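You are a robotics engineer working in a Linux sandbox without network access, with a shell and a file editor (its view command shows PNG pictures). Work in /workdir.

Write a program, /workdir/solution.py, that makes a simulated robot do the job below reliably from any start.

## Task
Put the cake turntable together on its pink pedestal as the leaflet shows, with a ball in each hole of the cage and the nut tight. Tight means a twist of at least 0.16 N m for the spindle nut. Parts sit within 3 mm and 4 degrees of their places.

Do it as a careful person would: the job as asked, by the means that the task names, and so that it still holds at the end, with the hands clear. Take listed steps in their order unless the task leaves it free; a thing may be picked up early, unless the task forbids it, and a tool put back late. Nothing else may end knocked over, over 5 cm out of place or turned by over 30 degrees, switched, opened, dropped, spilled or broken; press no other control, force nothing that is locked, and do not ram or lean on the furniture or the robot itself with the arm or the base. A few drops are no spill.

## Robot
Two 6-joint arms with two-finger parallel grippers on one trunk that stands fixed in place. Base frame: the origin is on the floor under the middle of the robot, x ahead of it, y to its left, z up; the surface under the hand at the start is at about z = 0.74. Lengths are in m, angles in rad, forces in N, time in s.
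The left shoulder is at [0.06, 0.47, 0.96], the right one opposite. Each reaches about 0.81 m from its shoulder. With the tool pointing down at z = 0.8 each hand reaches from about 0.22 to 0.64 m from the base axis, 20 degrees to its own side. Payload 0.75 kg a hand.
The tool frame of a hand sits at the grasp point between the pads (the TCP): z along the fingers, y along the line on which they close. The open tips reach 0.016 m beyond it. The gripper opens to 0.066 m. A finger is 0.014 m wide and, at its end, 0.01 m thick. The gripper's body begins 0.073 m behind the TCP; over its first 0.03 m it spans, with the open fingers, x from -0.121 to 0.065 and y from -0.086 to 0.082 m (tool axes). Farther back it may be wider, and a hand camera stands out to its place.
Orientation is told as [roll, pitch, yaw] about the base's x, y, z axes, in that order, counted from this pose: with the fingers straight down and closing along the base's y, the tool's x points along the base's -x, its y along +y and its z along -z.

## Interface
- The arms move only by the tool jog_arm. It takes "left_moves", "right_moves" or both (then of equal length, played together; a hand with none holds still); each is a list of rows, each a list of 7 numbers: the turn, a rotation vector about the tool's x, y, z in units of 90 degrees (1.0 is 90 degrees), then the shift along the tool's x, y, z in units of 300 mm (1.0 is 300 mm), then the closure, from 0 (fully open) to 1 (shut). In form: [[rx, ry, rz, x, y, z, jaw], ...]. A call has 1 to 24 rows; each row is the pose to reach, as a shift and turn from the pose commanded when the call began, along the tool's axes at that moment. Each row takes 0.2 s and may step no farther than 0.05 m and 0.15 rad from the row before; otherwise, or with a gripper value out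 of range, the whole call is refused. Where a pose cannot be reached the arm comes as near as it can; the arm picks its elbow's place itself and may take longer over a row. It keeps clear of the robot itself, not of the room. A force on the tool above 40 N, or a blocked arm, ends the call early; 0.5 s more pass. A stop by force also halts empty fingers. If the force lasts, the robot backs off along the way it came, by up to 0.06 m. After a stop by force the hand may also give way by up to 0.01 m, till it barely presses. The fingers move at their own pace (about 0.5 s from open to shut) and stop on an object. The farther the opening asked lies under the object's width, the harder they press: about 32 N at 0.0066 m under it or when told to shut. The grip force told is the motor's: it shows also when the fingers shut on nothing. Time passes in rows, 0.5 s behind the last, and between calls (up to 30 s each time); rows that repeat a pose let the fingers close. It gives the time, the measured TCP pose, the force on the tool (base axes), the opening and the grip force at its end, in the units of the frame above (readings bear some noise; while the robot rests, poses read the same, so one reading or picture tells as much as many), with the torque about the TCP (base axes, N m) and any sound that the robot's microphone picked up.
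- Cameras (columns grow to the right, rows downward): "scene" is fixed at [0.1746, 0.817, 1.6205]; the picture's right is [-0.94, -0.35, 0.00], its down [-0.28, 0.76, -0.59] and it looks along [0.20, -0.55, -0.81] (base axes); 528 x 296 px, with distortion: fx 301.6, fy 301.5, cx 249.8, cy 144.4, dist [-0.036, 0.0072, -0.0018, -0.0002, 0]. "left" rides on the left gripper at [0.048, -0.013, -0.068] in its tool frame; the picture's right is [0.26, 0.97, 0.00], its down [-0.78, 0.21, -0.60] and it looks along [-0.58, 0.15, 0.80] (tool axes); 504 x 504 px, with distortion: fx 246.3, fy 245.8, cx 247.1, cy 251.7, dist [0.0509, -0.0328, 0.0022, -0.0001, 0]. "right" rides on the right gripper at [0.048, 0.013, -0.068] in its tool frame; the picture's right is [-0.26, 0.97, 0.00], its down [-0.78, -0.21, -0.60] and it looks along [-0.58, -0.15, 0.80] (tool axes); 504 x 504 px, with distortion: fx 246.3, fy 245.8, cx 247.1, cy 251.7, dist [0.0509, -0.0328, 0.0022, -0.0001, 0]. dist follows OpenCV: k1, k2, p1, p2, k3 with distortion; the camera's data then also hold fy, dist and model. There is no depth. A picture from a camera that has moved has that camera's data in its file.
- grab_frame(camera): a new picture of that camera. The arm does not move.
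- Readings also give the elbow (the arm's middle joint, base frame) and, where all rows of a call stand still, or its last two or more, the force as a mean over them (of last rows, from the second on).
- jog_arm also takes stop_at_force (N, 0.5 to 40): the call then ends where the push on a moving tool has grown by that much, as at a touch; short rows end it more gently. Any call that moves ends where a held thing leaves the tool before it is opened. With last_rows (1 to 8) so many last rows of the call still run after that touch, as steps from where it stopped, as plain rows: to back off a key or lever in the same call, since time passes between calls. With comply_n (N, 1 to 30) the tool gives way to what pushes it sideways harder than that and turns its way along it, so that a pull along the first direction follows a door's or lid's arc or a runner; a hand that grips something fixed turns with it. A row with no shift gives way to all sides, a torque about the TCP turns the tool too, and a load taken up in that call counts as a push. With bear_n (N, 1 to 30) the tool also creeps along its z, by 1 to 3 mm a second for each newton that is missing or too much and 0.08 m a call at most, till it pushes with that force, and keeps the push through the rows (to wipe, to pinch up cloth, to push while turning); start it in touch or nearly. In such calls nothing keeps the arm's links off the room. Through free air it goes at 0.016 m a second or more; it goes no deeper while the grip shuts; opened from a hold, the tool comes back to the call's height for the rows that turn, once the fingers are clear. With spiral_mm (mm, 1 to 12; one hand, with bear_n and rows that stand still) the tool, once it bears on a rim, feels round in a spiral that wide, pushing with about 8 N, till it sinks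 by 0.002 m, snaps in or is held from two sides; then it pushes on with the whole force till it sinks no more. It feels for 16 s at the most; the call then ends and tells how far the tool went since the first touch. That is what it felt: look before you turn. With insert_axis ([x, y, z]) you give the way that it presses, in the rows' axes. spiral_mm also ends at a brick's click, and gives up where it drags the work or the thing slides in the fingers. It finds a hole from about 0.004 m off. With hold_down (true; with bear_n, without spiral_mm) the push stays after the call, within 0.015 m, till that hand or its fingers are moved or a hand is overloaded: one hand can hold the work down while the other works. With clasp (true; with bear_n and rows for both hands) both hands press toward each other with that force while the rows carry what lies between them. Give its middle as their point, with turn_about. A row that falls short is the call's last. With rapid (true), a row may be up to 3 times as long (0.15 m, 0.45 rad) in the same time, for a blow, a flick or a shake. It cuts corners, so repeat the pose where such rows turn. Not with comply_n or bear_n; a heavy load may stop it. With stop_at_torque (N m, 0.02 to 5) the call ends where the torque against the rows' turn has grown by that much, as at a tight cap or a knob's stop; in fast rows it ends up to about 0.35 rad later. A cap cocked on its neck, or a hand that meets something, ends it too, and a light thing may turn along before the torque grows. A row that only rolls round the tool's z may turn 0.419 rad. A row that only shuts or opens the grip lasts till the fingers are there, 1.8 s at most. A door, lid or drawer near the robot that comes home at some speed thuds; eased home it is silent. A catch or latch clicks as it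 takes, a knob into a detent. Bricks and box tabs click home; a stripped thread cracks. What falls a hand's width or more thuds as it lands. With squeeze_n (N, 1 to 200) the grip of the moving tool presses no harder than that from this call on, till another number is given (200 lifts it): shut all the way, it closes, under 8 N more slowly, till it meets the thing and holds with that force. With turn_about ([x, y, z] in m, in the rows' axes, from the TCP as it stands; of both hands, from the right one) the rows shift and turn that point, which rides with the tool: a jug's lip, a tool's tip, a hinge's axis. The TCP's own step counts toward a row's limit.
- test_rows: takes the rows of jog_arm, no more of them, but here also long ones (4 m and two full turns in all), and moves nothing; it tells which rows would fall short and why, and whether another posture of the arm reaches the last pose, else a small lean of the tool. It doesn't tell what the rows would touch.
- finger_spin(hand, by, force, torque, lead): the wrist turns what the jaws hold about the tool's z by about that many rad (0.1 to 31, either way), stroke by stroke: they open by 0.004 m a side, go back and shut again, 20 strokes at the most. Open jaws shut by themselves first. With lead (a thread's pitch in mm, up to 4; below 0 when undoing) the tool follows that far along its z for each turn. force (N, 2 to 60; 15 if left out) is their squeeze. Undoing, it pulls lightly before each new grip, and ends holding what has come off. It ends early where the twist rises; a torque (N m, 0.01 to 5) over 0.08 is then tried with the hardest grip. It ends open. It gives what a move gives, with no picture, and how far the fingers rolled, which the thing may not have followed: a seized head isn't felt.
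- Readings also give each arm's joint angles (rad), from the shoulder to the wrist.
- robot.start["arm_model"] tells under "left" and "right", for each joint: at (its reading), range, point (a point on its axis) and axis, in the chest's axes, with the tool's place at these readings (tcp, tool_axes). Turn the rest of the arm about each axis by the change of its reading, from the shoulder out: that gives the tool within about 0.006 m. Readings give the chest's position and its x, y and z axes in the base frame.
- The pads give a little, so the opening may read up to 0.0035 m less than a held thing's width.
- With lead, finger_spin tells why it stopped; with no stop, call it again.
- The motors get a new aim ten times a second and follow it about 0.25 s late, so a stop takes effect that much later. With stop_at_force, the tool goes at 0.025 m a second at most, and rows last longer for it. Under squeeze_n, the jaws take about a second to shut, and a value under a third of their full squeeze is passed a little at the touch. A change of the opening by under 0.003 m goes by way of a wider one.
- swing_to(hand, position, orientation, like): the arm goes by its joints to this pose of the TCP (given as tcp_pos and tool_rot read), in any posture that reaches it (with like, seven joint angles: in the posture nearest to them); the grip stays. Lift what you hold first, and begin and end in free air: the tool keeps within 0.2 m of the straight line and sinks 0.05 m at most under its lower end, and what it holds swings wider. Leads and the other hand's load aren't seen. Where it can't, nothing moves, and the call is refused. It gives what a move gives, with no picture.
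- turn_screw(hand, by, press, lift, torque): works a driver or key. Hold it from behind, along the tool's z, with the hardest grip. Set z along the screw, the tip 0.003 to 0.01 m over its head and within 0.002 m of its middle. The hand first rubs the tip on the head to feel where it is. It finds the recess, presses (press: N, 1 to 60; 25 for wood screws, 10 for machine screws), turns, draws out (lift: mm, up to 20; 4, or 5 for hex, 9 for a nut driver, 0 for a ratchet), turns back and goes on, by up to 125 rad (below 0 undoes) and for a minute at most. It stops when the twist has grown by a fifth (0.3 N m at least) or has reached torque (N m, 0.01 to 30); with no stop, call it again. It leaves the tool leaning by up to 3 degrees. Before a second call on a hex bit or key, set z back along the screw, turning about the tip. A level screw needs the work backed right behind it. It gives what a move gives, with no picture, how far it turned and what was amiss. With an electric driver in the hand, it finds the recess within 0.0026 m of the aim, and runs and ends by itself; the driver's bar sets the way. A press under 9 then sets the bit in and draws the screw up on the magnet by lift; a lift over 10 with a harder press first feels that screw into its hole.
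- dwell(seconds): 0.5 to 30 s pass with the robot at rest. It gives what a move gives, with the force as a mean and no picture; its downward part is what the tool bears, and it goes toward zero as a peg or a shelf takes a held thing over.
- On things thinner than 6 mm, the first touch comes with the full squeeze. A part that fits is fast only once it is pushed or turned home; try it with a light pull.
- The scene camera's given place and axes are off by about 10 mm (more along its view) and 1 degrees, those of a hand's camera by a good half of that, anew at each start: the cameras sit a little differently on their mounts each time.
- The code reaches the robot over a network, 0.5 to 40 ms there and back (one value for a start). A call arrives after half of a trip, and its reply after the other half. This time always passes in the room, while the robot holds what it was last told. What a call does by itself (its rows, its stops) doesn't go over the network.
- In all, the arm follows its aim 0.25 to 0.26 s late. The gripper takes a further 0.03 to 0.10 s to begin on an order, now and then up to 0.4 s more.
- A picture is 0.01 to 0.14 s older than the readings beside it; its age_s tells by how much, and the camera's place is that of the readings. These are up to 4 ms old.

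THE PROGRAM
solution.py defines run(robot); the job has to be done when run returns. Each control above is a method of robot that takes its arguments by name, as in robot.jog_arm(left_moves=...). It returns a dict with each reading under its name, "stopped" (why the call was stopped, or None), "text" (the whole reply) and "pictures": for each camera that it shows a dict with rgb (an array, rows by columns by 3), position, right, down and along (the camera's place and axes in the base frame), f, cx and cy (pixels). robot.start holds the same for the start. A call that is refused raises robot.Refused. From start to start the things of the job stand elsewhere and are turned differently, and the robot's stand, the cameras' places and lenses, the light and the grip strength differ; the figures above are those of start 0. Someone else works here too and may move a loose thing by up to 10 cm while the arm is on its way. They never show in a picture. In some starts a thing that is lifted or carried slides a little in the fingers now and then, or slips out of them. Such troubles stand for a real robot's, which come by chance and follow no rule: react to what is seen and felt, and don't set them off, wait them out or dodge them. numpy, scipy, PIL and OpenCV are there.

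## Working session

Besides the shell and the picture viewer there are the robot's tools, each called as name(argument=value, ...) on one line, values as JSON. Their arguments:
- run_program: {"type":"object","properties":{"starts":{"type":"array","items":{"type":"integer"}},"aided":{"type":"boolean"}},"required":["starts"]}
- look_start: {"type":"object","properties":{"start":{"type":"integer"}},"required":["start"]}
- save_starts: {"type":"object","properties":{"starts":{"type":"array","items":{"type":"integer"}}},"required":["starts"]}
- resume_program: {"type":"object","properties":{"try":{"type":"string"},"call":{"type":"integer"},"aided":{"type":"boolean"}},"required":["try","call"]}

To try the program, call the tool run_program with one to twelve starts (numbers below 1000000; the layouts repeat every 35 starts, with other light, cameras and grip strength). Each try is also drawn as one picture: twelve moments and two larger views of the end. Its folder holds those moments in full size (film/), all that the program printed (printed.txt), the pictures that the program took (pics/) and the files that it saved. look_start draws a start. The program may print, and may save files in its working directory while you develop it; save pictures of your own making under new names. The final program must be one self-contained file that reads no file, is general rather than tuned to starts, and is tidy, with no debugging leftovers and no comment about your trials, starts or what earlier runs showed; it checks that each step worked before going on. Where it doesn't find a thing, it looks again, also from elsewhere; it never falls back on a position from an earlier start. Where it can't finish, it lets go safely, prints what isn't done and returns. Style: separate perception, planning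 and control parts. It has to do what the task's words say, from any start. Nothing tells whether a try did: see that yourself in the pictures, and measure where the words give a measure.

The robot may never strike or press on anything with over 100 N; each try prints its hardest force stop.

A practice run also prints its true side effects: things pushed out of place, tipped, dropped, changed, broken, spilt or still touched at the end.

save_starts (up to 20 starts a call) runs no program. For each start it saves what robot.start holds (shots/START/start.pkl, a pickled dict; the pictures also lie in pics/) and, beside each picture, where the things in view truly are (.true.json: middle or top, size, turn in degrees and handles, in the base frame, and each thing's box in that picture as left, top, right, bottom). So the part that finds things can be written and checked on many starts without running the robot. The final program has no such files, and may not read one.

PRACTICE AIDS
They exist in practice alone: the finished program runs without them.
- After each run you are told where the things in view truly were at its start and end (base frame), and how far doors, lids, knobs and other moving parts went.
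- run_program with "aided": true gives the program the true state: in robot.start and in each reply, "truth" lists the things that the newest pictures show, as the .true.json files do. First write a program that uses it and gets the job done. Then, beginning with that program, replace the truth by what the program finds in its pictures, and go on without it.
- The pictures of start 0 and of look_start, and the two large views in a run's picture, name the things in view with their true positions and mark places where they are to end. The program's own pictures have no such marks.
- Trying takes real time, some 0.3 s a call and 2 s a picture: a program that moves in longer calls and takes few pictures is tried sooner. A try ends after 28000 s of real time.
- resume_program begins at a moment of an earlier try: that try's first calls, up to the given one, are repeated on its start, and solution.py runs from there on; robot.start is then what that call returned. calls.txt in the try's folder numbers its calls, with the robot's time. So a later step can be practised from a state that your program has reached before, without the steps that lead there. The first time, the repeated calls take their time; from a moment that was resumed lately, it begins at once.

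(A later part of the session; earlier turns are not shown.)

```bash
cd /workdir && cat src/c_planning.py
```

```text
# ======================================================================================================
# Planning
# ======================================================================================================

@dataclass
class Grip:
    """How a part is taken from above: which point of its axis goes to which point between the fingers."""
    height: float
    between: tuple
    ground: float  # the face under the fingertips
    width: float
    opening: float


GRIPS = {
    BUSH: Grip(0.022, (0.003, 0, FINGER_TIP), 0.0, 0.018, 0.040),
    CAGE: Grip(0.0095, (0.003, 0, FINGER_TIP), CAGE_PLATE, 0.0295, 0.048),
    BALL: Grip(0.0095, (0.001, 0, 0.0085), 0.0, 0.019, 0.034),
    DISC: Grip(0.008, (0.003, 0, FINGER_TIP), 0.0053, 0.040, 0.058),
    NUT: Grip(0.003, (0, 0, FINGER_TIP), 0.0, 0.028, 0.044),
}
LEANS = (0.0, 0.08, 0.16, 0.24, 0.32, 0.4, 0.48, 0.56, 0.64, 0.72, 0.8)
OPEN = 0.066
STROKE, TIGHT = 2.7, 0.33  # the wrist's roll to either side, and the twist that it must come to on the nut
SIDEWAYS = np.array([[0.0, 0, 1], [1, 0, 0], [0, 1, 0]])  # a level tool that points along x and closes up and down


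def finger_points(width):
    return np.array([[x, side * (width / 2 + y), FINGER_TIP - back]
                     for side in (1, -1) for back in (0, 0.01, 0.022, 0.036, 0.052, 0.07)
                     for x in np.linspace(min(-0.008, FINGER_BACK - 0.35 * back), FINGER_FRONT + 0.21 * back, 3)
                     for y in (0.095 * back, max(0.01, 0.003 + 0.42 * back))])


def body_points():
    rail = itertools.product((-0.035, 0, 0.035), np.linspace(-0.086, 0.086, 9), (-0.073, -0.103))
    cameras = itertools.product((-0.121, -0.09, -0.06, 0.05, 0.065), (-0.035, -0.012, 0.012, 0.035), (-0.066, -0.1, -0.13))
    wrist = [radius * way + back * UP for way in compass(8) for radius, back in ((0.045, -0.14), (0.045, -0.2), (0.022, -0.24))]
    return np.array([*rail, *cameras, *wrist])


BODY = body_points()


def surface_points(shape):
    return np.array([radius * way + height * UP for radius, bottom, top in shape.bodies
                     for height in (bottom, top) for way in compass(8 + int(radius * 300))])


def clearance(points, things):
    """The least distance from the points to any of the things."""
    middle = points.mean(0)
    reach = norm(points - middle, axis=1).max() + 0.28
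    return min([thing.distance(points).min() for thing in things if norm(thing.spot - middle) < reach], default=1.0)


def from_stand(points):
    return (np.c_[points[:, 0], abs(points[:, 1:])] - STAND).max(1).min()


def headroom(points, things):
    """How far the points are from the things, the table and the robot's stand."""
    return min(clearance(points, things), points[:, 2].min() - TABLE, from_stand(points))


def grasp_pose(shape, spot, rotation):
    """The tool's pose for taking a part that stands at the spot."""
    grip = GRIPS[shape]
    tool = pose(spot + grip.height * UP - rotation @ grip.between, rotation)
    lowest = apply(tool, finger_points(grip.opening))[:, 2].min()
    return shifted(tool, max(0, spot[2] + grip.ground + 0.0015 - lowest) * UP)


def stance_cost(chain, tool, opening, things):
    """How poor a pose is for fine work with a straight way up from it; infinite if it cannot be used."""
    if not (chain.reaches(tool) and chain.reaches(shifted(tool, 0.016 * UP))):
        return np.inf
    joints, housing = chain.joints_for(tool), headroom(apply(tool, BODY), things)
    fingers = clearance(apply(tool, finger_points(opening)), things)
    if fingers < -0.004 or housing < 0.002:
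        return np.inf
    crowding = max(0, 1 - fingers / 0.008) ** 2 + max(0, 1 - housing / 0.025) ** 2
    strain = 2 * max(0, 0.55 - joints[4]) + 2 * max(0, 0.8 - joints[2]) + (not chain.reaches(shifted(tool, 0.05 * UP)))
    return crowding + strain + 0.03 * joints[5] ** 2 + 0.1 * joints[3] ** 2


def best_grasp(chain, shape, spot, things, leans=LEANS):
    """The cost and pose of the best way to close the fingers round a part at the spot."""
    best = (np.inf, None)
    for lean in leans:
        if 2.5 * lean ** 2 + 0.3 * lean > best[0]:
            break
        for turn in np.arange(-10, 11) * np.pi / 12:
            tool = grasp_pose(shape, spot, attitude(chain.heading_to(spot) + turn, lean))
            cost = stance_cost(chain, tool, GRIPS[shape].opening, things) + 2.5 * lean ** 2 + 0.3 * lean
            if cost < best[0]:
                best = (cost, tool)
    return best


def best_placing(chain, held, spot, opening, things):
    """The cost and tool pose for standing a round part upright on a spot; held is its pose in the hand."""
    tools = [pose(spot, rot_z(turn)) @ inv(held) for turn in np.arange(36) * np.pi / 18]
    return min(((stance_cost(chain, tool, opening, things), tool) for tool in tools), key=lambda option: option[0])


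def best_righting(chain, thing, spot, things):
    """The cost and grasp for a bush on its side: leaned along it, so that the opposite lean stands it up."""
    options, opening = [(np.inf, None)], GRIPS[BUSH].opening
    for place in (thing.place, BUSH.turned_over(thing.place)):
        heading = np.arctan2(-place[1, 2], -place[0, 2])
        for lean, roll in itertools.product(np.arange(0.35, 0.86, 0.07), (0, np.pi)):
            rotation = attitude(heading, lean, roll)
            tool = pose(apply(place, 0.028 * UP) - rotation @ [0, 0, 0.004], rotation)
            lowest = apply(tool, finger_points(opening))[:, 2].min()
            tool = shifted(tool, (place[2, 3] - BUSH.radius + 0.001 - lowest) * UP)
            cost = stance_cost(chain, tool, opening, things)
            if np.isfinite(cost):
                blind = 2 * (roll > 0 and spot[2] > TABLE + TRAY_RIM)  # the camera would end beneath the hand
                cost += best_placing(chain, inv(tool) @ place, spot, opening, things)[0] + blind - lean
                options.append((cost, tool))
    return min(options, key=lambda option: option[0])


def best_transfer(chain, thing, spot, things, leans=LEANS):
    """The cost and the grasp with which one arm can take a part and stand it on the spot."""
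    others = [other for other in things if other is not thing]
    if thing.lying:
        return best_righting(chain, thing, spot, others)
    if thing.shape is BALL or (thing.shape is NUT and spot[2] > TABLE + RACE):  # these need not arrive quite upright
        cost, tool = best_grasp(chain, thing.shape, thing.spot, others, leans)
        return cost + best_grasp(chain, thing.shape, spot, others)[0], tool
    best = (np.inf, None)
    for lean in leans:
        if 2.5 * lean ** 2 + 0.3 * lean > best[0]:
            break
        cost, tool = best_grasp(chain, thing.shape, thing.spot, others, [lean])
        if tool is not None:
            cost += best_placing(chain, inv(tool) @ pose(thing.spot), spot, GRIPS[thing.shape].opening, others)[0]
            best = min(best, (cost, tool), key=lambda option: option[0])
    return best


def relay_spots(thing, giver, taker, things):
    """Free, level spots where one arm can set a part down for the other, best first."""
    others = [other for other in things if other is not thing]
    spots = np.stack(np.meshgrid(np.arange(0.25, 0.6, 0.01), np.arange(-0.25, 0.25, 0.01), TABLE), -1).reshape(-1, 3)
    ground = [apply(other.place, [*(TRAY_HALF * corner), 0]) for other in things if other.shape is TRAY
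              for corner in itertools.product((1, -1), repeat=2)] + [other.spot for other in things]
    hull = cv2.convexHull(np.float32(ground)[:, :2].copy())
    inside = np.array([cv2.pointPolygonTest(hull, (float(x), float(y)), True) for x, y, _ in spots])
    room = np.min([other.distance(spots + 0.008 * UP, True) for other in others] + [inside], 0) - thing.shape.radius
    spots[:, 2] = [floor_at(spot, things) for spot in spots]
    strain = [np.maximum(norm((spots - chain.shoulder)[:, :2], axis=1) - 0.55, 0) for chain in (giver, taker)]
    costs = strain[0] + 2 * strain[1] + 2 * np.maximum(0.03 - room, 0) + 0.02 * norm(spots - thing.spot, axis=1)
    costs += (0.1 if thing.shape is BALL else 0.02) * (spots[:, 2] == TABLE)
    return [spots[index] for index in np.argsort(costs) if room[index] > 0.005][:40:8]


def nut_attitude(chain, spot, roll):
    """A tool that points down over the spot, as straight as the reach allows, its last joint near the given angle."""
    options = [attitude(chain.heading_to(spot), lean, chain.sign * roll) for lean in np.arange(0, 0.09, 0.01)]
    return next((option for option in options if chain.reaches(grasp_pose(NUT, spot + 0.022 * UP, option))), options[-1])


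def rim_grasp(spot, bearing, dip, depth):
    """The open hand round the platter's rim, the lower finger just under the skirt and in by the depth."""
    rotation = rot_z(bearing) @ rot_y(dip) @ SIDEWAYS
    skirt = spot + rot_z(bearing) @ [RIM[0], 0, SKIRT]
    return pose(skirt - rotation @ [0.003, 0.003 - OPEN / 2, FINGER_TIP - depth], rotation)


def hanging(depth):
    """The pinched platter's pose in the hand: it droops about its skirt till it rests on the lower fingertip."""
    rotation = SIDEWAYS.T @ rot_y(np.arctan2(0.0085, depth))
    return pose([0.003, 0.001, FINGER_TIP - depth - 0.002] - rotation @ RIM, rotation)


def platter_hold(held, peg, engaged, bearing, things):
    """The tool's pose with the socket this far over a peg's top, as level as the gripper's body allows."""
    for tilt in np.arange(0, 0.45, 0.015):
        rotation = rot_z(bearing) @ rot_y(tilt)
        tool = pose(peg - engaged * (rotation[:, 2] if engaged > 0 else UP), rotation) @ inv(held)
        if headroom(apply(tool, BODY), things) > 0.006:
            return tool
    return None


def platter_lift(held, spot, bearing, things):
    """Poses that draw the platter off its post, or up from the tray, with the post's top on the socket's axis."""
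    post = SOCKET_DEPTH if spot[2] > TABLE + 0.015 else 0.0
    first = max(0, TABLE + 0.026 - spot[2])
    return [platter_hold(held, spot + post * UP, post - first - rise, bearing, things) for rise in (0, 0.012, 0.024, 0.045)]


def platter_release(held, hub, bearing):
    """The poses in which the hand lets the seated platter go, and in which it is out from under the skirt."""
    pinch, level = apply(held, RIM), rot_z(bearing) @ rot_y(-0.03) @ SIDEWAYS
    tool = pose(hub + (PLATTER_SEAT - HUB_TOP) * UP + rot_z(bearing) @ RIM - level @ pinch, level)
    return [tool, shifted(tool, rot_z(bearing) @ [pinch[2] - FINGER_TIP - 0.016, 0, 0])]


def sideways_cost(chain, tools, things):
    """How poor a run of sideways poses is; infinite if one of them cannot be used."""
    if any(tool is None or not chain.reaches(tool) for tool in tools):
        return np.inf
    bodies, joints = [apply(tool, BODY) for tool in tools], np.array([chain.joints_for(tool) for tool in tools])
    guard = min(from_stand(apply(chain.forward(angles), BODY)) for angles in joints)  # the robot goes by its readings
    if min(guard, *(headroom(body, things) for body in bodies)) < 0.004:
        return np.inf
    strain = np.maximum(0.5 - np.minimum(joints - chain.LOW, chain.HIGH - joints), 0).max(0).sum()
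    raised = [thing for thing in things if thing.shape is not TRAY]
    return strain + max(0, 1 - min(guard, *(clearance(body, raised) for body in bodies)) / 0.04) ** 2


def best_platter_placing(chain, held, hub, side, things):
    """The cost and bearing for lowering the platter on the hub, the hand coming from the given side."""
    options = []
    for bearing in chain.heading_to(hub) + side * np.arange(0.3, 2.0, 0.1):
        tools = [platter_hold(held, hub, engaged, bearing, things) for engaged in (-0.04, HUB_TOP - PLATTER_SEAT)]
        if tools[1] is not None:
            tilt = np.arccos(min(1, (tools[1] @ held)[2, 2]))
            options.append((sideways_cost(chain, tools + platter_release(held, hub, bearing), things) + 3 * tilt, bearing))
    return min(options, default=(np.inf, 0.0))


def best_rim_grasp(chain, platter, hub, things):
    """The side, bearing, dip and depth of the best pinch on the platter's rim; the deeper, the less it droops."""
    others, options = [thing for thing in things if thing is not platter], []
    floor = floor_at(platter.spot, things)
    for side in (1, -1):
        later, _ = best_platter_placing(chain, hanging(0.025), hub, side, others)
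        for turn, dip in itertools.product(np.arange(0.5, 1.9, 0.15), np.arange(0.25, 0.62, 0.05)):
            bearing = chain.heading_to(platter.spot) + side * turn
            depth = min(0.042, (platter.spot[2] + SKIRT - floor - 0.002 - 0.013 * np.cos(dip)) / np.sin(dip))
            tool = rim_grasp(platter.spot, bearing, dip, depth)
            tools = [tool, tool @ pose([0, 0, -depth - 0.02])]
            fingers = min(clearance(apply(tool, finger_points(OPEN)), others) for tool in tools)
            if fingers > 0.002 and np.isfinite(sideways_cost(chain, tools, others)):
                tools += platter_lift(hanging(depth), platter.spot, bearing, others)
                outlying = max(0, apply(tool, -0.2 * UP)[1] - platter.spot[1] - 0.15)
                cost = later + sideways_cost(chain, tools, others) + dip - 30 * depth + 3 * outlying
                options.append((cost, side, bearing, dip, depth))
    cost, *grasp = min(options, default=(np.inf,))
    if not np.isfinite(cost):
        raise Trouble("there is no room to take the platter by its rim")
    return grasp


def within_reach(chain, tool):
    """The pose itself, or the nearest one toward the shoulder that the arm reaches."""
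    inward = unit((chain.shoulder - tool[:3, 3]) * [1, 1, 0])
    options = (shifted(tool, way * inward) for way in np.arange(0, 0.2, 0.005))
    return next((option for option in options if chain.reaches(option)), tool)


def route(chain, start, end, points, things):
    """Poses that lead up, across and down to the end, as low as keeps the points clear of everything."""
    best = (-np.inf, [end])
    for inward, rise in itertools.product((0.0, 0.08), (0.0, 0.025, 0.05, 0.08, 0.12)):
        level = max(start[2, 3], end[2, 3]) + rise
        corners = [within_reach(chain, shifted(tool, [-inward, 0, level - tool[2, 3]])) for tool in (start, end)]
        if not all(chain.reaches(corner) for corner in corners):
            continue
        first, last = map(chain.joints_for, corners)
        count = 3 + int(norm(end[:3, 3] - start[:3, 3]) / 0.015 + abs(last - first).max() / 0.12)
        swept = [apply(chain.true_pose(chain.between(first, last, share)), points) for share in np.linspace(0, 1, count)]
        room = min(headroom(cloud, things) for cloud in swept)
        way = [corner for corner, tool in zip(corners, (start, end)) if norm(corner - tool) > 0.003] + [end]
        if room > 0.016:
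            return way
        best = max(best, (room, way), key=lambda option: option[0])
    if best[0] < 0:
        raise Trouble("there is no clear way for the hand")
    return best[1]


def viewpoint(chain, target, turn=0.0, lean=0.0, distance=0.17):
    """A pose in which the tool points at the target from a distance, leaned more if the reach asks it."""
    for more in np.arange(0, 0.7, 0.07):
        rotation = rot_z(chain.heading_to(target)) @ rot_y(-more) @ attitude(turn, lean)
        tool = pose(target - distance * rotation[:, 2], rotation)
        if chain.reaches(tool):
            return tool
    return None
```

```bash
cd /workdir && sed -n 300,466p src/b_perception.py
```

```text
        mask[4:-4, 4:-4] = 0
        for side in (1, -1):
            near, far, near_way, far_way = finger_corners(side, self.width)
            back = near + [0, side * 0.0026, 0]
            chain = [far + length * far_way for length in (0.075, 0.06, 0.04, 0.02, 0)] + [near]
            chain += [back + length * near_way for length in (0, 0.015, 0.03)]
            pixels = self.camera.project(apply(inv(self.camera.mount), np.array(chain)))
            edge = np.sign(pixels[-1, 0] - pixels[5, 0]) * 2000
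            rise = min(0, (pixels[-1, 1] - pixels[-2, 1]) / abs(pixels[-1, 0] - pixels[-2, 0]))
            corners = [pixels[-1] + [edge, 2000 * rise], [edge, 2000], [pixels[0, 0], 2000]]
            cv2.fillPoly(mask, [np.int32(np.vstack([pixels, corners]).round())], 1)
        return cv2.dilate(mask, np.ones((7, 7), np.uint8))

    def clear(self, pixels):
        return sample(self.layer("covered"), pixels) < 0.5

    def trace(self, pixels, normals, cue, reach):
        """How far along each normal the best edge lies, in pixels, and whether there is one."""
        steps = np.arange(-reach - 2, reach + 2.01, 0.5)
        lines = pixels[:, None] + steps[:, None] * normals[:, None]
        colours, steps = sample(self.layer("colour"), lines), steps[4:-4]
        slope = norm(colours[:, 5:-3] - colours[:, 3:-5], axis=2)
        score = slope / np.sqrt(colours[:, 4:-4].mean(2) + 10) * np.exp(-0.7 * (steps / reach) ** 2)
        if cue:
            level = sample(self.layer(cue), lines)
            score *= np.clip(3 * (level[:, :-8] - level[:, 8:]) - 0.15, 0, 1)
        score[:, 1:-1] *= (slope[:, 1:-1] >= slope[:, 2:]) & (slope[:, 1:-1] > slope[:, :-2])
        score[:, [0, -1]] = 0
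        rows, best = np.arange(len(pixels)), np.clip(score.argmax(1), 1, len(steps) - 2)
        before, peak, after = (slope[rows, best + step] for step in (-1, 0, 1))
        fine = np.clip(0.25 * (before - after) / np.minimum(before - 2 * peak + after, -1e-6), -0.5, 0.5)
        return steps[best] + fine, score[rows, best] > 0.3


@dataclass
class Fit:
    """Where a shape was found; the share of its visible outline that lies on edges tells how surely."""
    place: np.ndarray
    count: int
    visible: int
    weight: np.ndarray

    @property
    def share(self):
        return self.count / max(self.visible, 1)


WIDE = (12, 8, 5, 3, 2, 2)  # how many pixels away a fit seeks its edges, round by round


def measure(shape, place, picture, reach, blockers):
    """The outline's misses in pixels, how they change with the shape's pose, and which have an edge."""
    relative = inv(picture.place) @ place
    eye, parts = inv(relative)[:3, 3], [(np.zeros(0), np.zeros((0, 6)), np.zeros(0, bool))]
    for points, across, shows, cue in shape.outline(eye):
        pixels = picture.camera.project(apply(relative, points))
        shows = shows & (bool(shape.sphere) | ~shape.hides(points, eye))
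        if shape.name != "fingers":
            shows &= picture.clear(pixels)
        for blocker in blockers:
            shows &= ~blocker.hides(apply(place, points), apply(place, eye))
        if not shows.any():
            continue
        points, across, pixels = points[shows], across[shows], pixels[shows]
        moved = picture.camera.project(apply(relative, points[:, None] + 1e-5 * np.eye(3)))
        flow = (moved - pixels[:, None]) / 1e-5
        along = np.einsum("ni,nij->nj", np.cross(across, eye - points), flow)
        normals = unit(along[:, ::-1] * [1, -1])
        normals *= np.sign(np.einsum("ni,nij,nj->n", across, flow, normals))[:, None]
        pull = np.einsum("nij,nj->ni", flow, normals)
        misses, found = picture.trace(pixels, normals, cue, reach)
        parts.append((misses, np.c_[pull, np.cross(points, pull)], found))
    return [np.concatenate(column) for column in zip(*parts)]


def fit(shape, guess, pictures, doubt, reaches=(8, 5, 3, 2), blockers=()):
    """Moves the shape from a guess, uncertain by doubt in its own six axes, onto the pictures' edges."""
    place, prior = guess, np.diag(1 / np.square(doubt))
    for reach in reaches:
        misses, slopes, found = map(np.concatenate, zip(*(measure(shape, place, picture, reach, blockers)
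                                                          for picture in pictures)))
        drift, step = untwist(inv(guess) @ place), np.zeros(6)
        for scale in reach * np.array([1, 0.5, 0.3, 0.2, 0.2]):
            trust = found / (1 + ((misses - slopes @ step) / scale) ** 2) / max(1, reach / 2) ** 2
            weight = slopes.T @ (slopes * trust[:, None])
            step = np.linalg.solve(weight + prior, slopes.T @ (trust * misses) - prior @ drift)
        place = place @ twist(step)
    hits = found & (abs(misses - slopes @ step) < 0.8)
    return Fit(place, int(hits.sum()), len(hits), weight)


def outline_likeness(shape, picture, spots, rotation):
    """For each spot: how well the colours on both sides of the outline fit, and how much of it shows."""
    place = picture.place
    eyes, inward = np.float32((place[:3, 3] - spots) @ rotation), np.float32(rotation.T @ place[:3, :3])
    total, seen, whole = np.zeros((3, len(spots)))
    for points, across, shows, cue in shape.outline(eyes, 2):
        sight, offset = points - eyes[:, None], across * (0.002 if shape.radius < 0.03 else 0.007)
        inner, outer = (picture.camera.project((sight + way * offset) @ inward) for way in (-1, 1))
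        clear = shows & picture.clear(inner) & picture.clear(outer)
        if cue:
            contrast = sample(picture.layer(cue), inner) - sample(picture.layer(cue), outer)
            total += (np.clip(contrast / 0.7, -1, 1) * clear).sum(1)
            seen, whole = seen + clear.sum(1), whole + shows.sum(1)
    return total / np.maximum(seen, 1), seen / np.maximum(whole, 1)


def ball_rings(picture, spots, rings, count):
    """Pixels on rings about each ball; the inner ones follow the core, in which it mirrors the room."""
    inward, radius = inv(picture.place), BALL.sphere
    sight = apply(inward, spots + radius * UP)
    level, middle = unit(np.cross(sight, [0, 1, 0])), picture.camera.project(sight)
    axes = [(picture.camera.project(sight + radius * way) - picture.camera.project(sight - radius * way)) / 2
            for way in (level, np.cross(unit(sight), level))]
    rise = picture.camera.project(apply(inward, spots + 1.2 * radius * UP)) - middle
    rings = np.array(rings)[:, None, None]
    around = np.einsum("rai,inj->nraj", rings * compass(count)[:, :2], np.array(axes))
    return middle[:, None, None] + around + rise[:, None, None] * (rings < 0.8)


def ball_likeness(shape, picture, spots, rotation):
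    """A steel ball shows as a grey core with a glint, closed all round and not part of any bright line."""
    pixels = ball_rings(picture, spots, (0.15, 0.35, 0.55, 0.75, 0.95, 1.2, 1.5), 16)
    colours = sample(picture.layer("colour"), pixels) + 8
    logs, light = np.log(colours), np.log(colours.mean(-1))
    blue, core = logs[..., 2] - logs[..., 0], np.sort(light[:, :3].reshape(len(spots), -1))
    peak = core[:, -3:].mean(1)

    def line_through(rings):
        return rings.max(1).reshape(-1, 2, 8).min(1).max(1)

    glint = np.minimum(peak - np.maximum(core[:, :24].mean(1), np.sort(light[:, 3])[:, -5]), 0.6)
    closed = np.log(np.sort(norm(np.diff(logs[:, 1:6], axis=1), axis=-1).sum(1))[:, :3].mean(1) + 0.05)
    lone = np.clip(peak - line_through(light[:, 4:6]), -0.2, 0.5)
    grey = np.clip(blue[:, :3].mean((1, 2)) - line_through(blue[:, 5:]), -0.2, 0.4)
    tinted = np.minimum(abs(logs[:, :3] @ [-0.5, 1, -0.5]).mean((1, 2)), 0.2)
    shade = np.clip(np.median(light[:, 5:], (1, 2)) - np.median(light[:, 3:5], (1, 2)), -0.3, 0.2)
    score = 0.4 * glint + 0.37 * closed + 1.15 * lone + 0.65 * grey - 5.5 * tinted + shade + 0.04
    if np.median(norm(spots - picture.place[:3, 3], axis=1)) < 0.18:
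        rim = np.log(sample(picture.layer("colour"), ball_rings(picture, spots, (0.9, 1.05, 1.2), 32)) + 8)
        steps = norm(np.diff(rim, axis=1), axis=-1)
        score = 0.4 * score + 0.8 * np.clip(10 * steps[:, 0] - 15 * steps[:, 1], -0.3, 1).mean(1)
    return np.maximum(score, 0), picture.clear(pixels).mean((1, 2)) ** 3


def roughness(picture, spot):
    """How mottled a pocket looks: a ball mirrors the room, the bare race is plain. None if it is hidden."""
    pixels = ball_rings(picture, spot[None] - 0.002 * UP, (0.15, 0.3, 0.45, 0.6), 16).reshape(-1, 2)
    colours = sample(picture.layer("colour"), pixels)
    steel = colours[:, 1] < 1.15 * np.maximum(colours[:, 0], colours[:, 2])
    if not picture.clear(pixels).all() or steel.sum() < 25:
        return None
    light, plane = np.log(colours[steel].mean(1) + 8), np.c_[pixels - pixels.mean(0), np.ones(len(pixels))][steel]
    return np.median(abs(light - plane @ np.linalg.lstsq(plane, light, rcond=None)[0]))


def search(shape, pictures, level, things=(), around=None, least=0.25, rotation=np.eye(3)):
    """Places where the pictures together show such a part, as (score, pose), best first.

    The level is the height of the part's lowest point; around is a middle and how far from it to look."""
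    low, high = WORK_AREA if around is None else (around[0][:2] - around[1], around[0][:2] + around[1])
    step = 0.008 if shape.radius > 0.03 else 0.002 if (high - low).max() > 0.05 else 0.001
    level += shape.height / 2 if rotation[2, 2] > 0.5 else shape.radius
    middles = np.stack(np.meshgrid(*map(np.arange, low, high, [step] * 2), level), -1).reshape(-1, 3)
    for thing in things:
        middles = middles[thing.distance(middles) > 0.6 * min(shape.radius, shape.height / 2)]
    spots, (total, weights) = middles - shape.height / 2 * rotation[:, 2], np.zeros((2, len(middles)))
```

```bash
cd /workdir && sed -n 1,290p src/d_control.py
```

```text
# ======================================================================================================
# Control
# ======================================================================================================

class Arm:
    """Moves one arm to true poses in spite of its soft, sticking joints."""

    SAG = np.array([0, 0.0125, 0.007, 0.015, 0.007, 0])  # how far each joint hangs under its aim, per lever
    PLAY = np.array([0.002, 0.013, 0.007, 0.003, 0.006, 0.003])  # how far each joint trails by friction
    ROLL_STIFFNESS = 7.5  # N m per rad

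    def __init__(self, robot, hand):
        self.robot, self.hand = robot, hand
        model = robot.start["arm_model"][hand]
        self.chain = Kinematics(np.add(robot.start["chest position"], model["point"][1]), model["axis"][0][2])
        self.jaw, self.trim, self.side, self.anchored = 0.0, np.zeros(6), np.zeros(6), False
        self.read(robot.start)
        self.goal = self.aim = self.joints
        self.camera = Camera(robot.start["pictures"][hand], self.chain, self.joints)

    def read(self, reply):
        self.reply = reply
        self.joints = np.delete(reply[self.hand + "_joint angles"], 2)
        self.width = reply[self.hand + "_width"]

    @property
    def tool(self):
        return self.chain.true_pose(self.joints)

    def aim_for(self, joints):
        return joints - self.SAG * self.chain.levers(joints) + self.PLAY * self.side - self.trim

    def anchor(self):
        """Rows count from the motors' aim, so this gives them an aim that is known outright."""
        self.goal, self.side = self.joints, np.zeros(6)
        aim = self.chain.forward(self.aim_for(self.joints + [0, -0.02, 0.02, 0, 0, 0]))
        angles = Rotation.from_matrix(aim[:3, :3] @ DOWN).as_euler("xyz")
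        self.read(self.robot.swing_to(hand=self.hand, position=aim[:3, 3].tolist(), orientation=angles.tolist(),
                                      like=list(self.reply[self.hand + "_joint angles"])))
        self.goal, self.aim, self.anchored = self.joints, self.chain.inverse(aim), True

    def follow(self, path, **options):
        """Runs through joint angles."""
        for first in range(0, len(path), 24):
            origin, rows = inv(self.chain.forward(self.aim)), []
            lead = self.aim - self.goal
            for joints in path[first:first + 24]:
                self.side = np.clip(self.side + (joints - self.goal) / 0.001, -1, 1)
                lead += np.clip(0.6 * (self.aim_for(joints) - joints - lead), -0.012, 0.012)
                self.goal, self.aim = joints, joints + lead
                step = untwist(origin @ self.chain.forward(self.aim))
                rows.append([*map(float, step[3:] / (np.pi / 2)), *map(float, step[:3] / 0.3), self.jaw])
            self.jog(rows, **options)

    def jog(self, rows, **options):
        """Sends the rows. If the arm stops short, they count from where it stands from then on."""
        self.read(self.robot.jog_arm(**{self.hand + "_moves": rows}, **options))
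        reasons = [text for key, text in self.reply.items() if text and (key == "stopped" or "out of reach" in key)]
        if reasons:
            self.goal, self.aim, self.anchored = self.joints, self.joints + self.aim - self.goal, False
            raise Trouble(f"the {self.hand} arm stopped short ({reasons[0]})")

    def line(self, first, last, pace):
        """Joint angles of the rows along a straight line; it starts and ends slowly."""
        way = untwist(inv(self.chain.forward(first)) @ self.chain.forward(last))
        turn = max(norm(way[3:]), 0.8 * abs(last - first)[3:].sum())
        count = int(np.ceil(max(norm(way[:3]) / pace, turn / min(0.095, 6 * pace)))) + 2
        steps = np.minimum(1, np.minimum(np.arange(1, count + 1) / 2, np.arange(count, 0, -1) ** 2 / 6))
        return [self.chain.between(first, last, share) for share in np.cumsum(steps) / steps.sum()]

    def move(self, *tools, pace=0.03):
        """Goes through the poses along straight lines, at about this distance a row."""
        path = [self.goal]
        for tool in tools:
            joints = self.chain.joints_for(tool)
            if joints is None:
                raise Trouble(f"the {self.hand} hand does not reach there")
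            path += self.line(path[-1], joints, pace)
        self.follow(path[1:])

    def learn(self):
        """Makes up from now on for what the joints fall short of; only for use in free air."""
        miss = self.joints - self.goal
        self.trim = self.trim + 0.65 * miss * (abs(miss) > 0.0007)

    def set_opening(self, width):
        self.jaw = float(np.clip(1 - width / OPEN, 0, 1))
        self.jog([[0, 0, 0, 0, 0, 0, self.jaw]] * 4)

    def close_on(self, shape):
        """Shuts the fingers, and opens them again unless they stop at the part's width."""
        self.set_opening(0)
        if abs(self.width + 0.0015 - GRIPS[shape].width) > 0.004:
            self.set_opening(GRIPS[shape].opening)
            raise Trouble(f"the fingers did not close on the {shape.name}")

    def roll(self, angle):
        """Turns the last joint alone to an angle."""
        turn = angle - self.goal[5]
        shares = np.linspace(0, 1, int(abs(turn) / 0.4) + 2)[1:]
        self.goal, self.aim = (joints + turn * np.eye(6)[5] for joints in (self.goal, self.aim))
        self.jog([[0, 0, float(self.chain.sign * turn * share / (np.pi / 2)), 0, 0, 0, self.jaw] for share in shares])

    def nudge(self, by):
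        """Shifts the motors' aim and changes nothing else."""
        before = self.chain.forward(self.aim)
        aim = self.chain.inverse(shifted(before, by))
        self.goal, self.aim = self.goal + aim - self.aim, aim
        self.jog([[0, 0, 0, *map(float, by @ before[:3, :3] / 0.3), self.jaw]] * 2)

    @property
    def wind_up(self):
        """The twist with which the last joint strains toward smaller angles, its own friction included."""
        return self.ROLL_STIFFNESS * (self.joints[5] - self.aim[5])

    def look(self):
        return Picture(self.camera, self.robot.grab_frame(camera=self.hand)["pictures"][self.hand], self.width)

    def above(self, tool):
        """How far the hand stands above a pose."""
        return self.tool[2, 3] - tool[2, 3]

    def lower(self, tool, heights, free=True):
        """Sinks in stages to these heights above the pose; False as soon as something holds it up.

        The joints keep their direction on the way down, so the hand runs far more truly than it can be
        shifted. In free air each stage makes up for the miss of the one before."""
        for height in heights:
            way = abs(self.above(tool) - height)
            self.move(shifted(tool, height * UP), pace=np.clip(way / 3, 0.002, 0.008))
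            if self.above(tool) - height > (0.0075 if free else 0.0055):
                return False
            if free:
                self.learn()
        return True

    def settle(self, tool, heights, tolerance):
        """Sinks to the pose, and again from a little higher while the joints stick too far off it."""
        for attempt in range(6):
            if not self.lower(tool, heights):
                return False
            miss = (self.tool[:3, 3] - tool[:3, 3] - heights[-1] * UP) / tolerance
            if norm(miss) < 1 + 0.15 * attempt:
                break
            self.move(shifted(tool, (heights[-1] + 0.016) * UP), pace=0.008)
            heights = [heights[-1] + 0.006, heights[-1]]
        return True


@dataclass
class Load:
    """A part in a hand, its pose in the tool's frame, and the hand's way to it and on into free air."""
    arm: Arm
    thing: Thing
    held: np.ndarray
    way: list

    def blocker(self):
        return Thing(self.thing.shape, self.arm.tool @ self.held)


class Hands:
    """Moves both hands about the room, looks with them, and takes and leaves parts."""

    STANDS = {"left": [(0.38, 0.6, 0.2, -0.1), (0.55, 0.52, 0, 0), (0.38, 0.35, -0.2, -0.15),
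                       (0.53, 0.25, -0.3, 0.1), (0.38, 0.1, -0.5, -0.1)],
              "right": [(0.38, -0.28, 0, -0.15), (0.55, -0.28, 0, 0), (0.5, -0.1, 0.5, 0.2), (0.36, -0.06, 0.4, -0.1)]}

    def __init__(self, robot, room):
        self.left, self.right = self.arms = [Arm(robot, hand) for hand in ("left", "right")]
        self.room, self.load, self.last_seen = room, None, {}

    # ---- moving about

    def go(self, arm, tool):
        points, pace = [BODY, finger_points(arm.width)], 0.03
        if self.load and self.load.arm is arm:
            points.append(apply(self.load.held, surface_points(self.load.thing.shape)))
            pace = 0.02 if self.load.thing.shape is PLATTER else pace
        arm.trim = np.zeros(6)
        way = route(arm.chain, arm.tool, within_reach(arm.chain, tool), np.vstack(points), self.room.things)
        arm.move(*way, pace=pace)

    def park(self, arm):
        rest = pose([0.32, -arm.chain.sign * 0.5, 0.97], attitude(0))
        if norm(arm.tool[:3, 3] - rest[:3, 3]) > 0.03:
            self.go(arm, rest)

    def travel(self, arm, tool):
        """Takes the hand and its load through free air to a pose, the other hand out of the way."""
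        other = self.right if arm is self.left else self.left
        if other.chain.sign * (tool[1, 3] - other.tool[1, 3]) < 0.36:
            self.park(other)
        self.go(arm, tool)

    def rise(self, arm, height):
        arm.trim = np.zeros(6)
        arm.move(within_reach(arm.chain, shifted(arm.chain.true_pose(arm.goal), height * UP)), pace=0.012)

    # ---- looking

    def view(self, arm, tool):
        self.travel(arm, tool)
        return arm.look()

    def sweep(self, arm):
        """Pictures of the arm's half of the table, from well above everything on it."""
        return [self.view(arm, pose([x, y, 0.98], attitude(heading, lean))) for x, y, heading, lean in self.STANDS[arm.hand]]

    def nearest_arm(self, spot):
        return min(self.arms, key=lambda arm: norm(arm.chain.shoulder - spot))

    def look_round(self, spot, turns=(-1.2, 0, 1.2), arm=None):
        """Pictures of a spot from above and from several sides."""
        arm = arm or self.nearest_arm(spot)
        tools = [viewpoint(arm.chain, np.r_[spot[:2], 0.78], turn, 0.15 * abs(turn)) for turn in turns]
        return [self.view(arm, tool) for tool in tools if tool is not None and tool[2, 3] > 0.91 and tool[0, 3] < 0.58]

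    def locate(self, shape):
        """A loose part of this kind. If none is known, it is sought where one was last seen, then everywhere."""
        room, spot = self.room, self.last_seen.pop(shape, None)
        if spot is not None:
            room.find(shape, self.look_round(spot), (spot, 0.16), fallen=True)
        if not room.loose(shape):
            room.find(shape, self.sweep(self.left) + self.sweep(self.right), fallen=True)
        if not room.loose(shape):
            raise Trouble(f"no {shape.name} can be found")
        return min(room.loose(shape), key=lambda thing: norm(thing.spot - room.on_axis(0)))

    def miss(self, thing):
        """Forgets a part that is not where it should be, so that it will be sought."""
        self.room.things = self.room.besides(thing)
        self.room.false_spots.append(thing.spot)
        self.last_seen[thing.shape] = thing.spot
        raise Trouble(f"the {thing.shape.name} is not where it was")

    def check_stack(self, picture):
        if not self.room.refit_stack(picture, [self.load.blocker()] if self.load else []):
            self.last_seen[PEDESTAL] = self.room.on_axis(0)
            raise Trouble("the pedestal is not where it was")

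    def check_load(self):
        """Looks how the part sits in the fingers now, and returns the picture."""
        picture = self.load.arm.look()
        held = fit_held(self.load.thing.shape, self.load.held, picture)
        self.load.held = self.load.held if held is None else held
        return picture

    # ---- taking and leaving parts

    def take(self, arm, thing, tool):
        grip, rotation = GRIPS[thing.shape], tool[:3, :3]
        arm.jaw = 1 - grip.opening / OPEN
        clear = thing.shape.height - grip.height + 0.015
        self.travel(arm, shifted(tool, (clear + 0.03) * UP))
        for heights, tolerance in (([clear], 0.01), ([clear / 3, 0], 0.0022)):
            planned = inv(thing.place) @ tool
            if not self.room.refit(thing, arm.look()):
                self.miss(thing)
            tool = thing.place @ planned if thing.lying else grasp_pose(thing.shape, thing.spot, rotation)
            if not arm.settle(tool, heights, tolerance):
                raise Trouble(f"the fingers met something beside the {thing.shape.name}")
        held = inv(arm.tool) @ thing.place
        held = thing.shape.turned_over(held) if held[2, 2] > 0 else held
        arm.close_on(thing.shape)
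        self.room.things.remove(thing)
        over = within_reach(arm.chain, shifted(tool, 0.04 * UP))
        self.load = Load(arm, thing, shifted(held, [0, -held[1, 3], 0]), [over, tool, over])
        arm.move(over, pace=0.012)

    def let_go(self, place, opening, fitted):
        arm, thing = self.load.arm, self.load.thing
        self.load, thing.place, thing.fitted = None, place, fitted
        self.room.things.append(thing)
        arm.set_opening(opening)

    def leave(self, spot, fitted):
        """Lets the load go where it stands, and draws the hand up."""
        arm = self.load.arm
        self.let_go(pose(spot), GRIPS[self.load.thing.shape].opening, fitted)
        self.rise(arm, 0.045)

    def put_back(self):
        """Returns the load to where it was taken, by the way that it came."""
        arm, thing, (away, *way) = self.load.arm, self.load.thing, self.load.way
        self.travel(arm, way.pop())
        arm.move(*way[::-1], pace=0.005)
        self.let_go(thing.place, GRIPS[thing.shape].opening if thing.shape in GRIPS else OPEN, False)
```

```bash
cd /workdir && sed -n 290,520p src/d_control.py; cat src/e_job.py
```

```text
        self.let_go(thing.place, GRIPS[thing.shape].opening if thing.shape in GRIPS else OPEN, False)
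        arm.move(away, pace=0.008)

    def fetch(self, shape, spot, arms=None, leans=LEANS):
        """Gets a part into the hand that can best bring it to the spot, by way of a relay if need be."""
        for _ in range(3):
            if self.load:
                return self.load.arm
            thing = self.locate(shape)
            cost, tool, arm = min(((*best_transfer(arm.chain, thing, spot, self.room.things, leans), arm)
                                   for arm in arms or self.arms), key=lambda plan: plan[0])
            relay = self.plan_relay(thing, spot, leans) if cost > 0.6 else None
            if relay and relay[0] < cost:
                self.take(relay[1], thing, relay[2])
                self.set_down(relay[3])
            elif np.isfinite(cost):
                if shape is DISC:
                    self.preview(arm, inv(tool) @ thing.place, spot)
                self.take(arm, thing, tool)
        if not self.load:
            raise Trouble(f"no hand can bring the {shape.name}")
        return self.load.arm

    def preview(self, arm, held, spot):
        """Measures the turntable from the very posture in which a wide load will later hide it."""
        _, tool = best_placing(arm.chain, held, spot, OPEN, self.room.things)
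        if tool is not None:
            self.check_stack(self.view(arm, shifted(tool, 0.06 * UP)))

    def plan_relay(self, thing, spot, leans):
        """The cost, the arm, its grasp and the spot for first setting a part down within easier reach."""
        others, taker, options = self.room.besides(thing), self.nearest_arm(spot), []
        giver = min(self.arms, key=lambda arm: best_grasp(arm.chain, thing.shape, thing.spot, others)[0])
        for middle in relay_spots(thing, giver.chain, taker.chain, self.room.things):
            first, tool = best_transfer(giver.chain, thing, middle, self.room.things)
            second, _ = best_transfer(taker.chain, Thing(thing.shape, pose(middle)), spot, others, leans)
            options.append((0.5 + 0.3 * first + second, giver, tool, middle))
        return min(options, key=lambda option: option[0], default=None)

    def placing(self, spot, rotation=None):
        """The tool's pose that stands the load on the spot, turned as little as may be from a given one."""
        chain, shape, held = self.load.arm.chain, self.load.thing.shape, self.load.held
        if rotation is None:
            cost, tool = (best_grasp(chain, BALL, spot, self.room.things) if shape is BALL else
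                          best_placing(chain, held, spot, GRIPS[shape].opening, self.room.things))
            if not np.isfinite(cost):
                raise Trouble(f"the {self.load.arm.hand} hand cannot stand the {shape.name} there")
            rotation = tool[:3, :3]
        if shape in (BALL, NUT):
            middle = shape.height / 2 * UP
            return pose(spot + middle - rotation @ apply(held, middle), rotation)
        turned = rotation @ held[:3, :3]
        return pose(spot, rot_z(np.arctan2(turned[1, 0], turned[0, 0]))) @ inv(held)

    def set_down(self, spot):
        arm, tool = self.load.arm, self.placing(spot)
        self.travel(arm, shifted(tool, 0.035 * UP))
        self.check_load()
        tool = self.placing(spot, tool[:3, :3])
        arm.lower(tool, [0.012, 0.004])
        arm.lower(tool, [-0.001], free=False)
        self.leave(spot, False)

    def drop_in(self, index):
        """Lets the held ball go in the mouth of a pocket; the fingertips stay above the cage."""
        arm, room = self.load.arm, self.room
        tool = self.placing(room.pocket(index) + 0.0062 * UP)
        picture = self.view_with_load(shifted(tool, 0.04 * UP))
        if not room.inspect_cage(picture, [self.load.blocker()]):
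            self.check_stack(picture)
        if room.filled[index]:
            raise Trouble("the pocket holds a ball already")
        tool = self.placing(room.pocket(index) + 0.0062 * UP, tool[:3, :3])
        if not arm.settle(tool, [0.015, 0.005, 0], 0.0025):
            raise Trouble("the hand met something over the cage")
        self.leave(room.pocket(index), True)
        room.filled[index] = True

    def view_with_load(self, tool):
        self.travel(self.load.arm, tool)
        return self.check_load()

    def thread_on(self, rest, entry, rotation=None):
        """Lowers the load over the spindle to its seat; entry is the height at which the fit gets close."""
        arm, room, name = self.load.arm, self.room, self.load.thing.shape.name
        tool = self.placing(room.on_axis(rest), rotation)
        self.check_stack(self.view_with_load(shifted(tool, (THREAD_TOP - rest + 0.03) * UP)))
        tool = self.placing(room.on_axis(rest), tool[:3, :3])
        arm.lower(tool, [THREAD_TOP - rest + 0.012])
        for nudge in (0 * UP, 0 * UP, *0.001 * compass(4), *0.002 * compass(4, 0.8)):
            self.check_stack(self.check_load())
            tool = self.placing(room.on_axis(rest) + nudge, tool[:3, :3])
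            depths = [*np.arange(entry - rest - 0.005, 0.002, -0.006), -0.0015]
            if arm.settle(tool, [THREAD_TOP - rest + 0.005, entry - rest + 0.002], np.array([0.001, 0.001, 0.003])):
                arm.lower(tool, depths, free=False)
                if arm.above(tool) < min(0.01, 0.55 * (entry - rest)):
                    return
            arm.move(shifted(tool, (THREAD_TOP - rest + 0.014) * UP), pace=0.008)
        raise Trouble(f"the {name} does not go on the spindle")

    # ---- the nut

    def screw_down(self, nut):
        """Turns the nut stroke by stroke till it stands the twist."""
        arm, room, opening = self.left, self.room, GRIPS[NUT].opening
        rotation = nut_attitude(arm.chain, nut.spot, -STROKE)
        arm.jaw = 1 - opening / OPEN
        self.check_stack(self.view(arm, shifted(grasp_pose(NUT, nut.spot, rotation), 0.025 * UP)))
        arm.settle(grasp_pose(NUT, nut.spot, rotation), [0.014, 0.006, 0.002], 0.002)
        for _ in range(12):
            self.check_stack(arm.look())
            self.wind_back(arm, grasp_pose(NUT, nut.spot, rotation))
            arm.close_on(NUT)
            tight = self.stroke(arm)
            arm.set_opening(opening)
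            nut.place[2, 3] = max(room.on_axis(NUT_SEAT)[2], nut.spot[2] - PITCH * STROKE / np.pi)
            if tight:
                return self.rise(arm, 0.035)
        raise Trouble("the nut does not get tight")

    @staticmethod
    def wind_back(arm, tool):
        """Rolls the open hand back and centres it on the nut; rolling shakes the joints loose, so they follow."""
        for attempt in range(5):
            arm.nudge(np.clip(0.8 * (tool[:3, 3] - arm.tool[:3, 3]), -0.004, 0.004))
            if attempt:
                arm.roll(0)
            arm.roll(STROKE)
            if norm((tool[:3, 3] - arm.tool[:3, 3]) / [0.001, 0.001, 0.0025]) < 1 + 0.2 * attempt:
                break

    @staticmethod
    def stroke(arm):
        """Turns the held nut in steps that shrink as it resists, pressing the pedestal down; True once it is tight."""
        arm.nudge(-0.005 * UP)
        firm = 0
        while arm.goal[5] > 0.01 - STROKE and arm.wind_up < TIGHT and firm < 8:
            arm.roll(max(-STROKE, arm.goal[5] - min(0.27, (TIGHT + 0.05 - arm.wind_up) / 1.2)))
            firm += arm.wind_up > 0.8 * TIGHT
        tight = arm.wind_up >= TIGHT or firm == 8
        arm.roll(arm.joints[5])
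        arm.nudge(0.004 * UP)
        return tight

    # ---- the platter

    def take_platter(self):
        """Pinches the rim from the side and lifts the platter off whatever it stands on."""
        arm, room = self.left, self.room
        platter = self.locate(PLATTER)
        if not room.refit(platter, self.view(arm, viewpoint(arm.chain, platter.spot + 0.039 * UP)), 0.004):
            self.miss(platter)
        side, bearing, dip, depth = best_rim_grasp(arm.chain, platter, room.on_axis(HUB_TOP), room.things)
        back = pose([0, 0, -depth - 0.02])
        tool = rim_grasp(platter.spot, bearing, dip, depth)
        arm.jaw = 0.0
        self.travel(arm, shifted(tool @ back, 0.03 * UP))
        arm.lower(tool @ back, [0.01, 0])
        found = fit(PLATTER_SIDE, platter.place, [arm.look()], [0.003, 0.003, 0.003, 0.02, 0.02, 1e-4], WIDE)
        if found.share < 0.35:
            self.miss(platter)
        spot = apply(found.place, rot_z(bearing) @ RIM) - rot_z(bearing) @ RIM
        tool = rim_grasp(spot, bearing, dip, depth)
        arm.move(tool @ pose([0, 0, -depth - 0.004]), pace=0.006)
        arm.learn()
        arm.move(tool, pace=0.006)
        arm.set_opening(0)
        if arm.width < 0.008:
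            arm.set_opening(OPEN)
            arm.move(tool @ back, pace=0.008)
            raise Trouble("the fingers did not close on the platter")
        room.things.remove(platter)
        lift = platter_lift(hanging(depth), spot, bearing, room.things)
        self.load = Load(arm, platter, hanging(depth), [tool @ back, tool, *lift])
        arm.move(*lift, pace=0.006)
        self.check_load()
        clear = np.r_[spot[:2], room.on_axis(HUB_TOP)[2]]
        arm.move(platter_hold(self.load.held, clear, -0.04, bearing, room.things), pace=0.012)

    def lay_platter(self):
        """Lowers the platter's socket over the disc's hub, lets go and draws the hand out sideways."""
        arm, room, depth = self.left, self.room, HUB_TOP - PLATTER_SEAT
        side = -np.sign(arm.joints[3])
        cost, bearing = best_platter_placing(arm.chain, self.load.held, room.on_axis(HUB_TOP), side, room.things)
        if not np.isfinite(cost):
            raise Trouble("there is no room to lay the platter on")

        def hold(engaged):
            return platter_hold(self.load.held, room.on_axis(HUB_TOP), engaged, bearing, room.things)

        self.check_stack(self.view_with_load(hold(-0.04)))
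        arm.lower(hold(-0.024), [0.006, 0])
        self.check_stack(self.check_load())
        if not arm.settle(hold(-0.004), [0.012, 0.004, 0], np.array([0.0015, 0.0015, 0.004])):
            raise Trouble("the platter met something over the hub")
        self.check_load()
        for engaged in (0.004, 0.01, depth):
            arm.move(hold(engaged), pace=0.003)
        self.check_load()
        if norm(self.load.blocker().spot - room.on_axis(PLATTER_SEAT)) > 0.012:
            raise Trouble("the platter does not go over the hub")
        level, out = platter_release(self.load.held, room.on_axis(HUB_TOP), bearing)
        arm.move(level, pace=0.004)
        self.let_go(pose(room.on_axis(PLATTER_SEAT)), 0.038, True)
        arm.move(out, pace=0.008)
        self.rise(arm, 0.06)

    # ---- after a trouble

    def recover(self, regrasp=False):
        """Gets both hands into free air, and notes a part that has left the fingers."""
        load = self.load
        if load and load.arm.width < 0.006:
            self.last_seen[load.thing.shape], self.load = load.blocker().spot, None
        for arm in self.arms:
            if arm.tool[2, 3] < 0.9:
                self.rise(arm, 0.04)
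            if not arm.anchored:
                arm.anchor()
        if self.load and (regrasp or PEDESTAL in self.last_seen):
            self.put_back()
        if PEDESTAL in self.last_seen:
            self.room.find_stack(self.look_round(self.last_seen.pop(PEDESTAL)))


# ======================================================================================================
# The job
# ======================================================================================================

class Job:
    """The leaflet's steps. Each one checks its result, and can be begun again after a trouble."""

    ATTEMPTS = 6
    CLOSE_LOOKS = {"left": ((PEDESTAL, (-1.2, 0, 1.3)), (CAGE, (0,)), (PLATTER, (0.8,))),
                   "right": ((CAGE, (1.2, 0, -1.3)), (DISC, (0.5,)), (PEDESTAL, (0,)))}

    def __init__(self, robot):
        self.room = Room()
        self.hands = Hands(robot, self.room)

    def steps(self):
        return [("finding the parts", self.survey), ("the bush", self.fit_bush), ("the cage", self.fit_cage),
                *[(f"ball {number}", self.add_ball) for number in range(1, len(POCKETS) + 1)],
                ("a ball in each hole", self.complete_cage), ("the disc", self.fit_disc),
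                ("starting the nut", self.start_nut), ("tightening the nut", self.tighten_nut),
                ("the platter", self.fit_platter)]

    def persist(self, step):
        """Tries a step till it has worked; False if it never does."""
        for attempt in range(self.ATTEMPTS):
            try:
                if attempt:
                    self.hands.recover(regrasp=attempt > 1)
                step()
                return True
            except Exception as trouble:  # whatever goes wrong, the hands must still end empty and clear
                print(f"Trouble: {trouble}.")
        return False

    def survey(self):
        """Looks the table over, and calibrates both arms on the large parts that they see."""
        hands, room, pictures = self.hands, self.room, []
        for arm in hands.arms:
            arm.anchor()
        for arm in hands.arms:
            swept = hands.sweep(arm)
            arm.camera.balance([picture.raw for picture in swept])
            calibrate_mount(arm.camera, swept)
            room.note_landmarks(swept)
            pictures += swept
            for shape, turns in self.CLOSE_LOOKS[arm.hand]:
                spot = room.sighted(shape)
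                close = [] if spot is None else hands.look_round(spot, turns, arm)
                room.note_landmarks(close)
                pictures += close
        if room.sighted(PEDESTAL) is None:
            raise Trouble("the pedestal cannot be found")
        room.furnish([arm.camera for arm in hands.arms], pictures)

    def confirm(self, shape, height, picture):
        """Checks in the picture that a part sits on its seat; if not, it counts as loose again."""
        room, thing = self.room, self.room.built_in(shape)
        if not room.refit(thing, picture, 0.005):
            self.hands.miss(thing)
        off = thing.spot - room.on_axis(height)
        if norm(off[:2]) > 0.004 or off[2] > 0.004 or thing.place[2, 2] < np.cos(0.08):
            thing.fitted = False
            raise Trouble(f"the {shape.name} is not on its seat")
        thing.place = pose(room.on_axis(height))

    def fit_part(self, shape, rest, entry):
        if not self.room.built_in(shape):
            arm = self.hands.fetch(shape, self.room.on_axis(rest))
            self.hands.thread_on(rest, entry)
            self.hands.leave(self.room.on_axis(rest), True)
            picture = arm.look()
            self.hands.check_stack(picture)
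            self.confirm(shape, rest, picture)

    def fit_bush(self):
        self.fit_part(BUSH, RACE, THREAD_TOP)

    def fit_cage(self):
        self.fit_part(CAGE, RACE, SHOULDER)

    def fit_disc(self):
        self.fit_part(DISC, DISC_SEAT, SHOULDER)

    def count_balls(self):
        arm = self.hands.nearest_arm(self.room.on_axis(0))
        picture = self.hands.view(arm, viewpoint(arm.chain, self.room.on_axis(RACE), distance=0.15))
        if not self.room.inspect_cage(picture):
            self.hands.check_stack(picture)
            raise Trouble("the cage's holes do not show")
        return sum(self.room.filled)

    def add_ball(self):
        hands, room = self.hands, self.room
        if not any(room.filled) and not hands.load:
            self.count_balls()
        if not all(room.filled):
            index = room.filled.index(False)
            arm = hands.fetch(BALL, room.pocket(index) + 0.0062 * UP)
            hands.drop_in(index)
            before = sum(room.filled)
            room.inspect_cage(arm.look())
            if sum(room.filled) < before:
                hands.last_seen[BALL] = room.pocket(index)
                raise Trouble("the ball did not stay in its hole")

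    def complete_cage(self):
        if self.hands.load or self.count_balls() < len(POCKETS):
            self.add_ball()
            if self.count_balls() < len(POCKETS):
                raise Trouble("a hole of the cage is still empty")

    def start_nut(self):
        hands, room, arm = self.hands, self.room, self.hands.left
        if not room.built_in(NUT):
            hands.fetch(NUT, room.on_axis(NUT_START), [arm], [0.0])
            hands.thread_on(NUT_START, THREAD_TOP, nut_attitude(arm.chain, room.on_axis(NUT_START), STROKE))
            hands.stroke(arm)
            hands.leave(room.on_axis(NUT_START - PITCH), True)
            picture = arm.look()
            hands.check_stack(picture)
            self.confirm(NUT, NUT_START - PITCH, picture)

    def tighten_nut(self):
        self.start_nut()
        nut = self.room.built_in(NUT)
        self.hands.screw_down(nut)
        nut.place = pose(self.room.on_axis(NUT_SEAT))
        picture = self.hands.left.look()
        self.hands.check_stack(picture)
        if not self.room.refit(nut, picture, 0.003) or norm(nut.spot - self.room.on_axis(NUT_SEAT)) > 0.003:
            raise Trouble("the nut is not down on the bush")

    def fit_platter(self):
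        hands, room, arm = self.hands, self.room, self.hands.left
        if not room.built_in(PLATTER):
            if not hands.load:
                hands.take_platter()
            hands.lay_platter()
        self.confirm(PLATTER, PLATTER_SEAT, hands.view(arm, viewpoint(arm.chain, room.on_axis(PLATTER_SEAT + 0.039))))

    def withdraw(self):
        self.hands.recover(regrasp=True)
        for arm in self.hands.arms:
            self.hands.park(arm)


def run(robot):
    job = Job(robot)
    steps = job.steps()
    while steps and job.persist(steps[0][1]):
        steps.pop(0)
    job.persist(job.withdraw)
    print("Not done: " + ", ".join(name for name, _ in steps) + "." if steps else "The turntable is together.")
```

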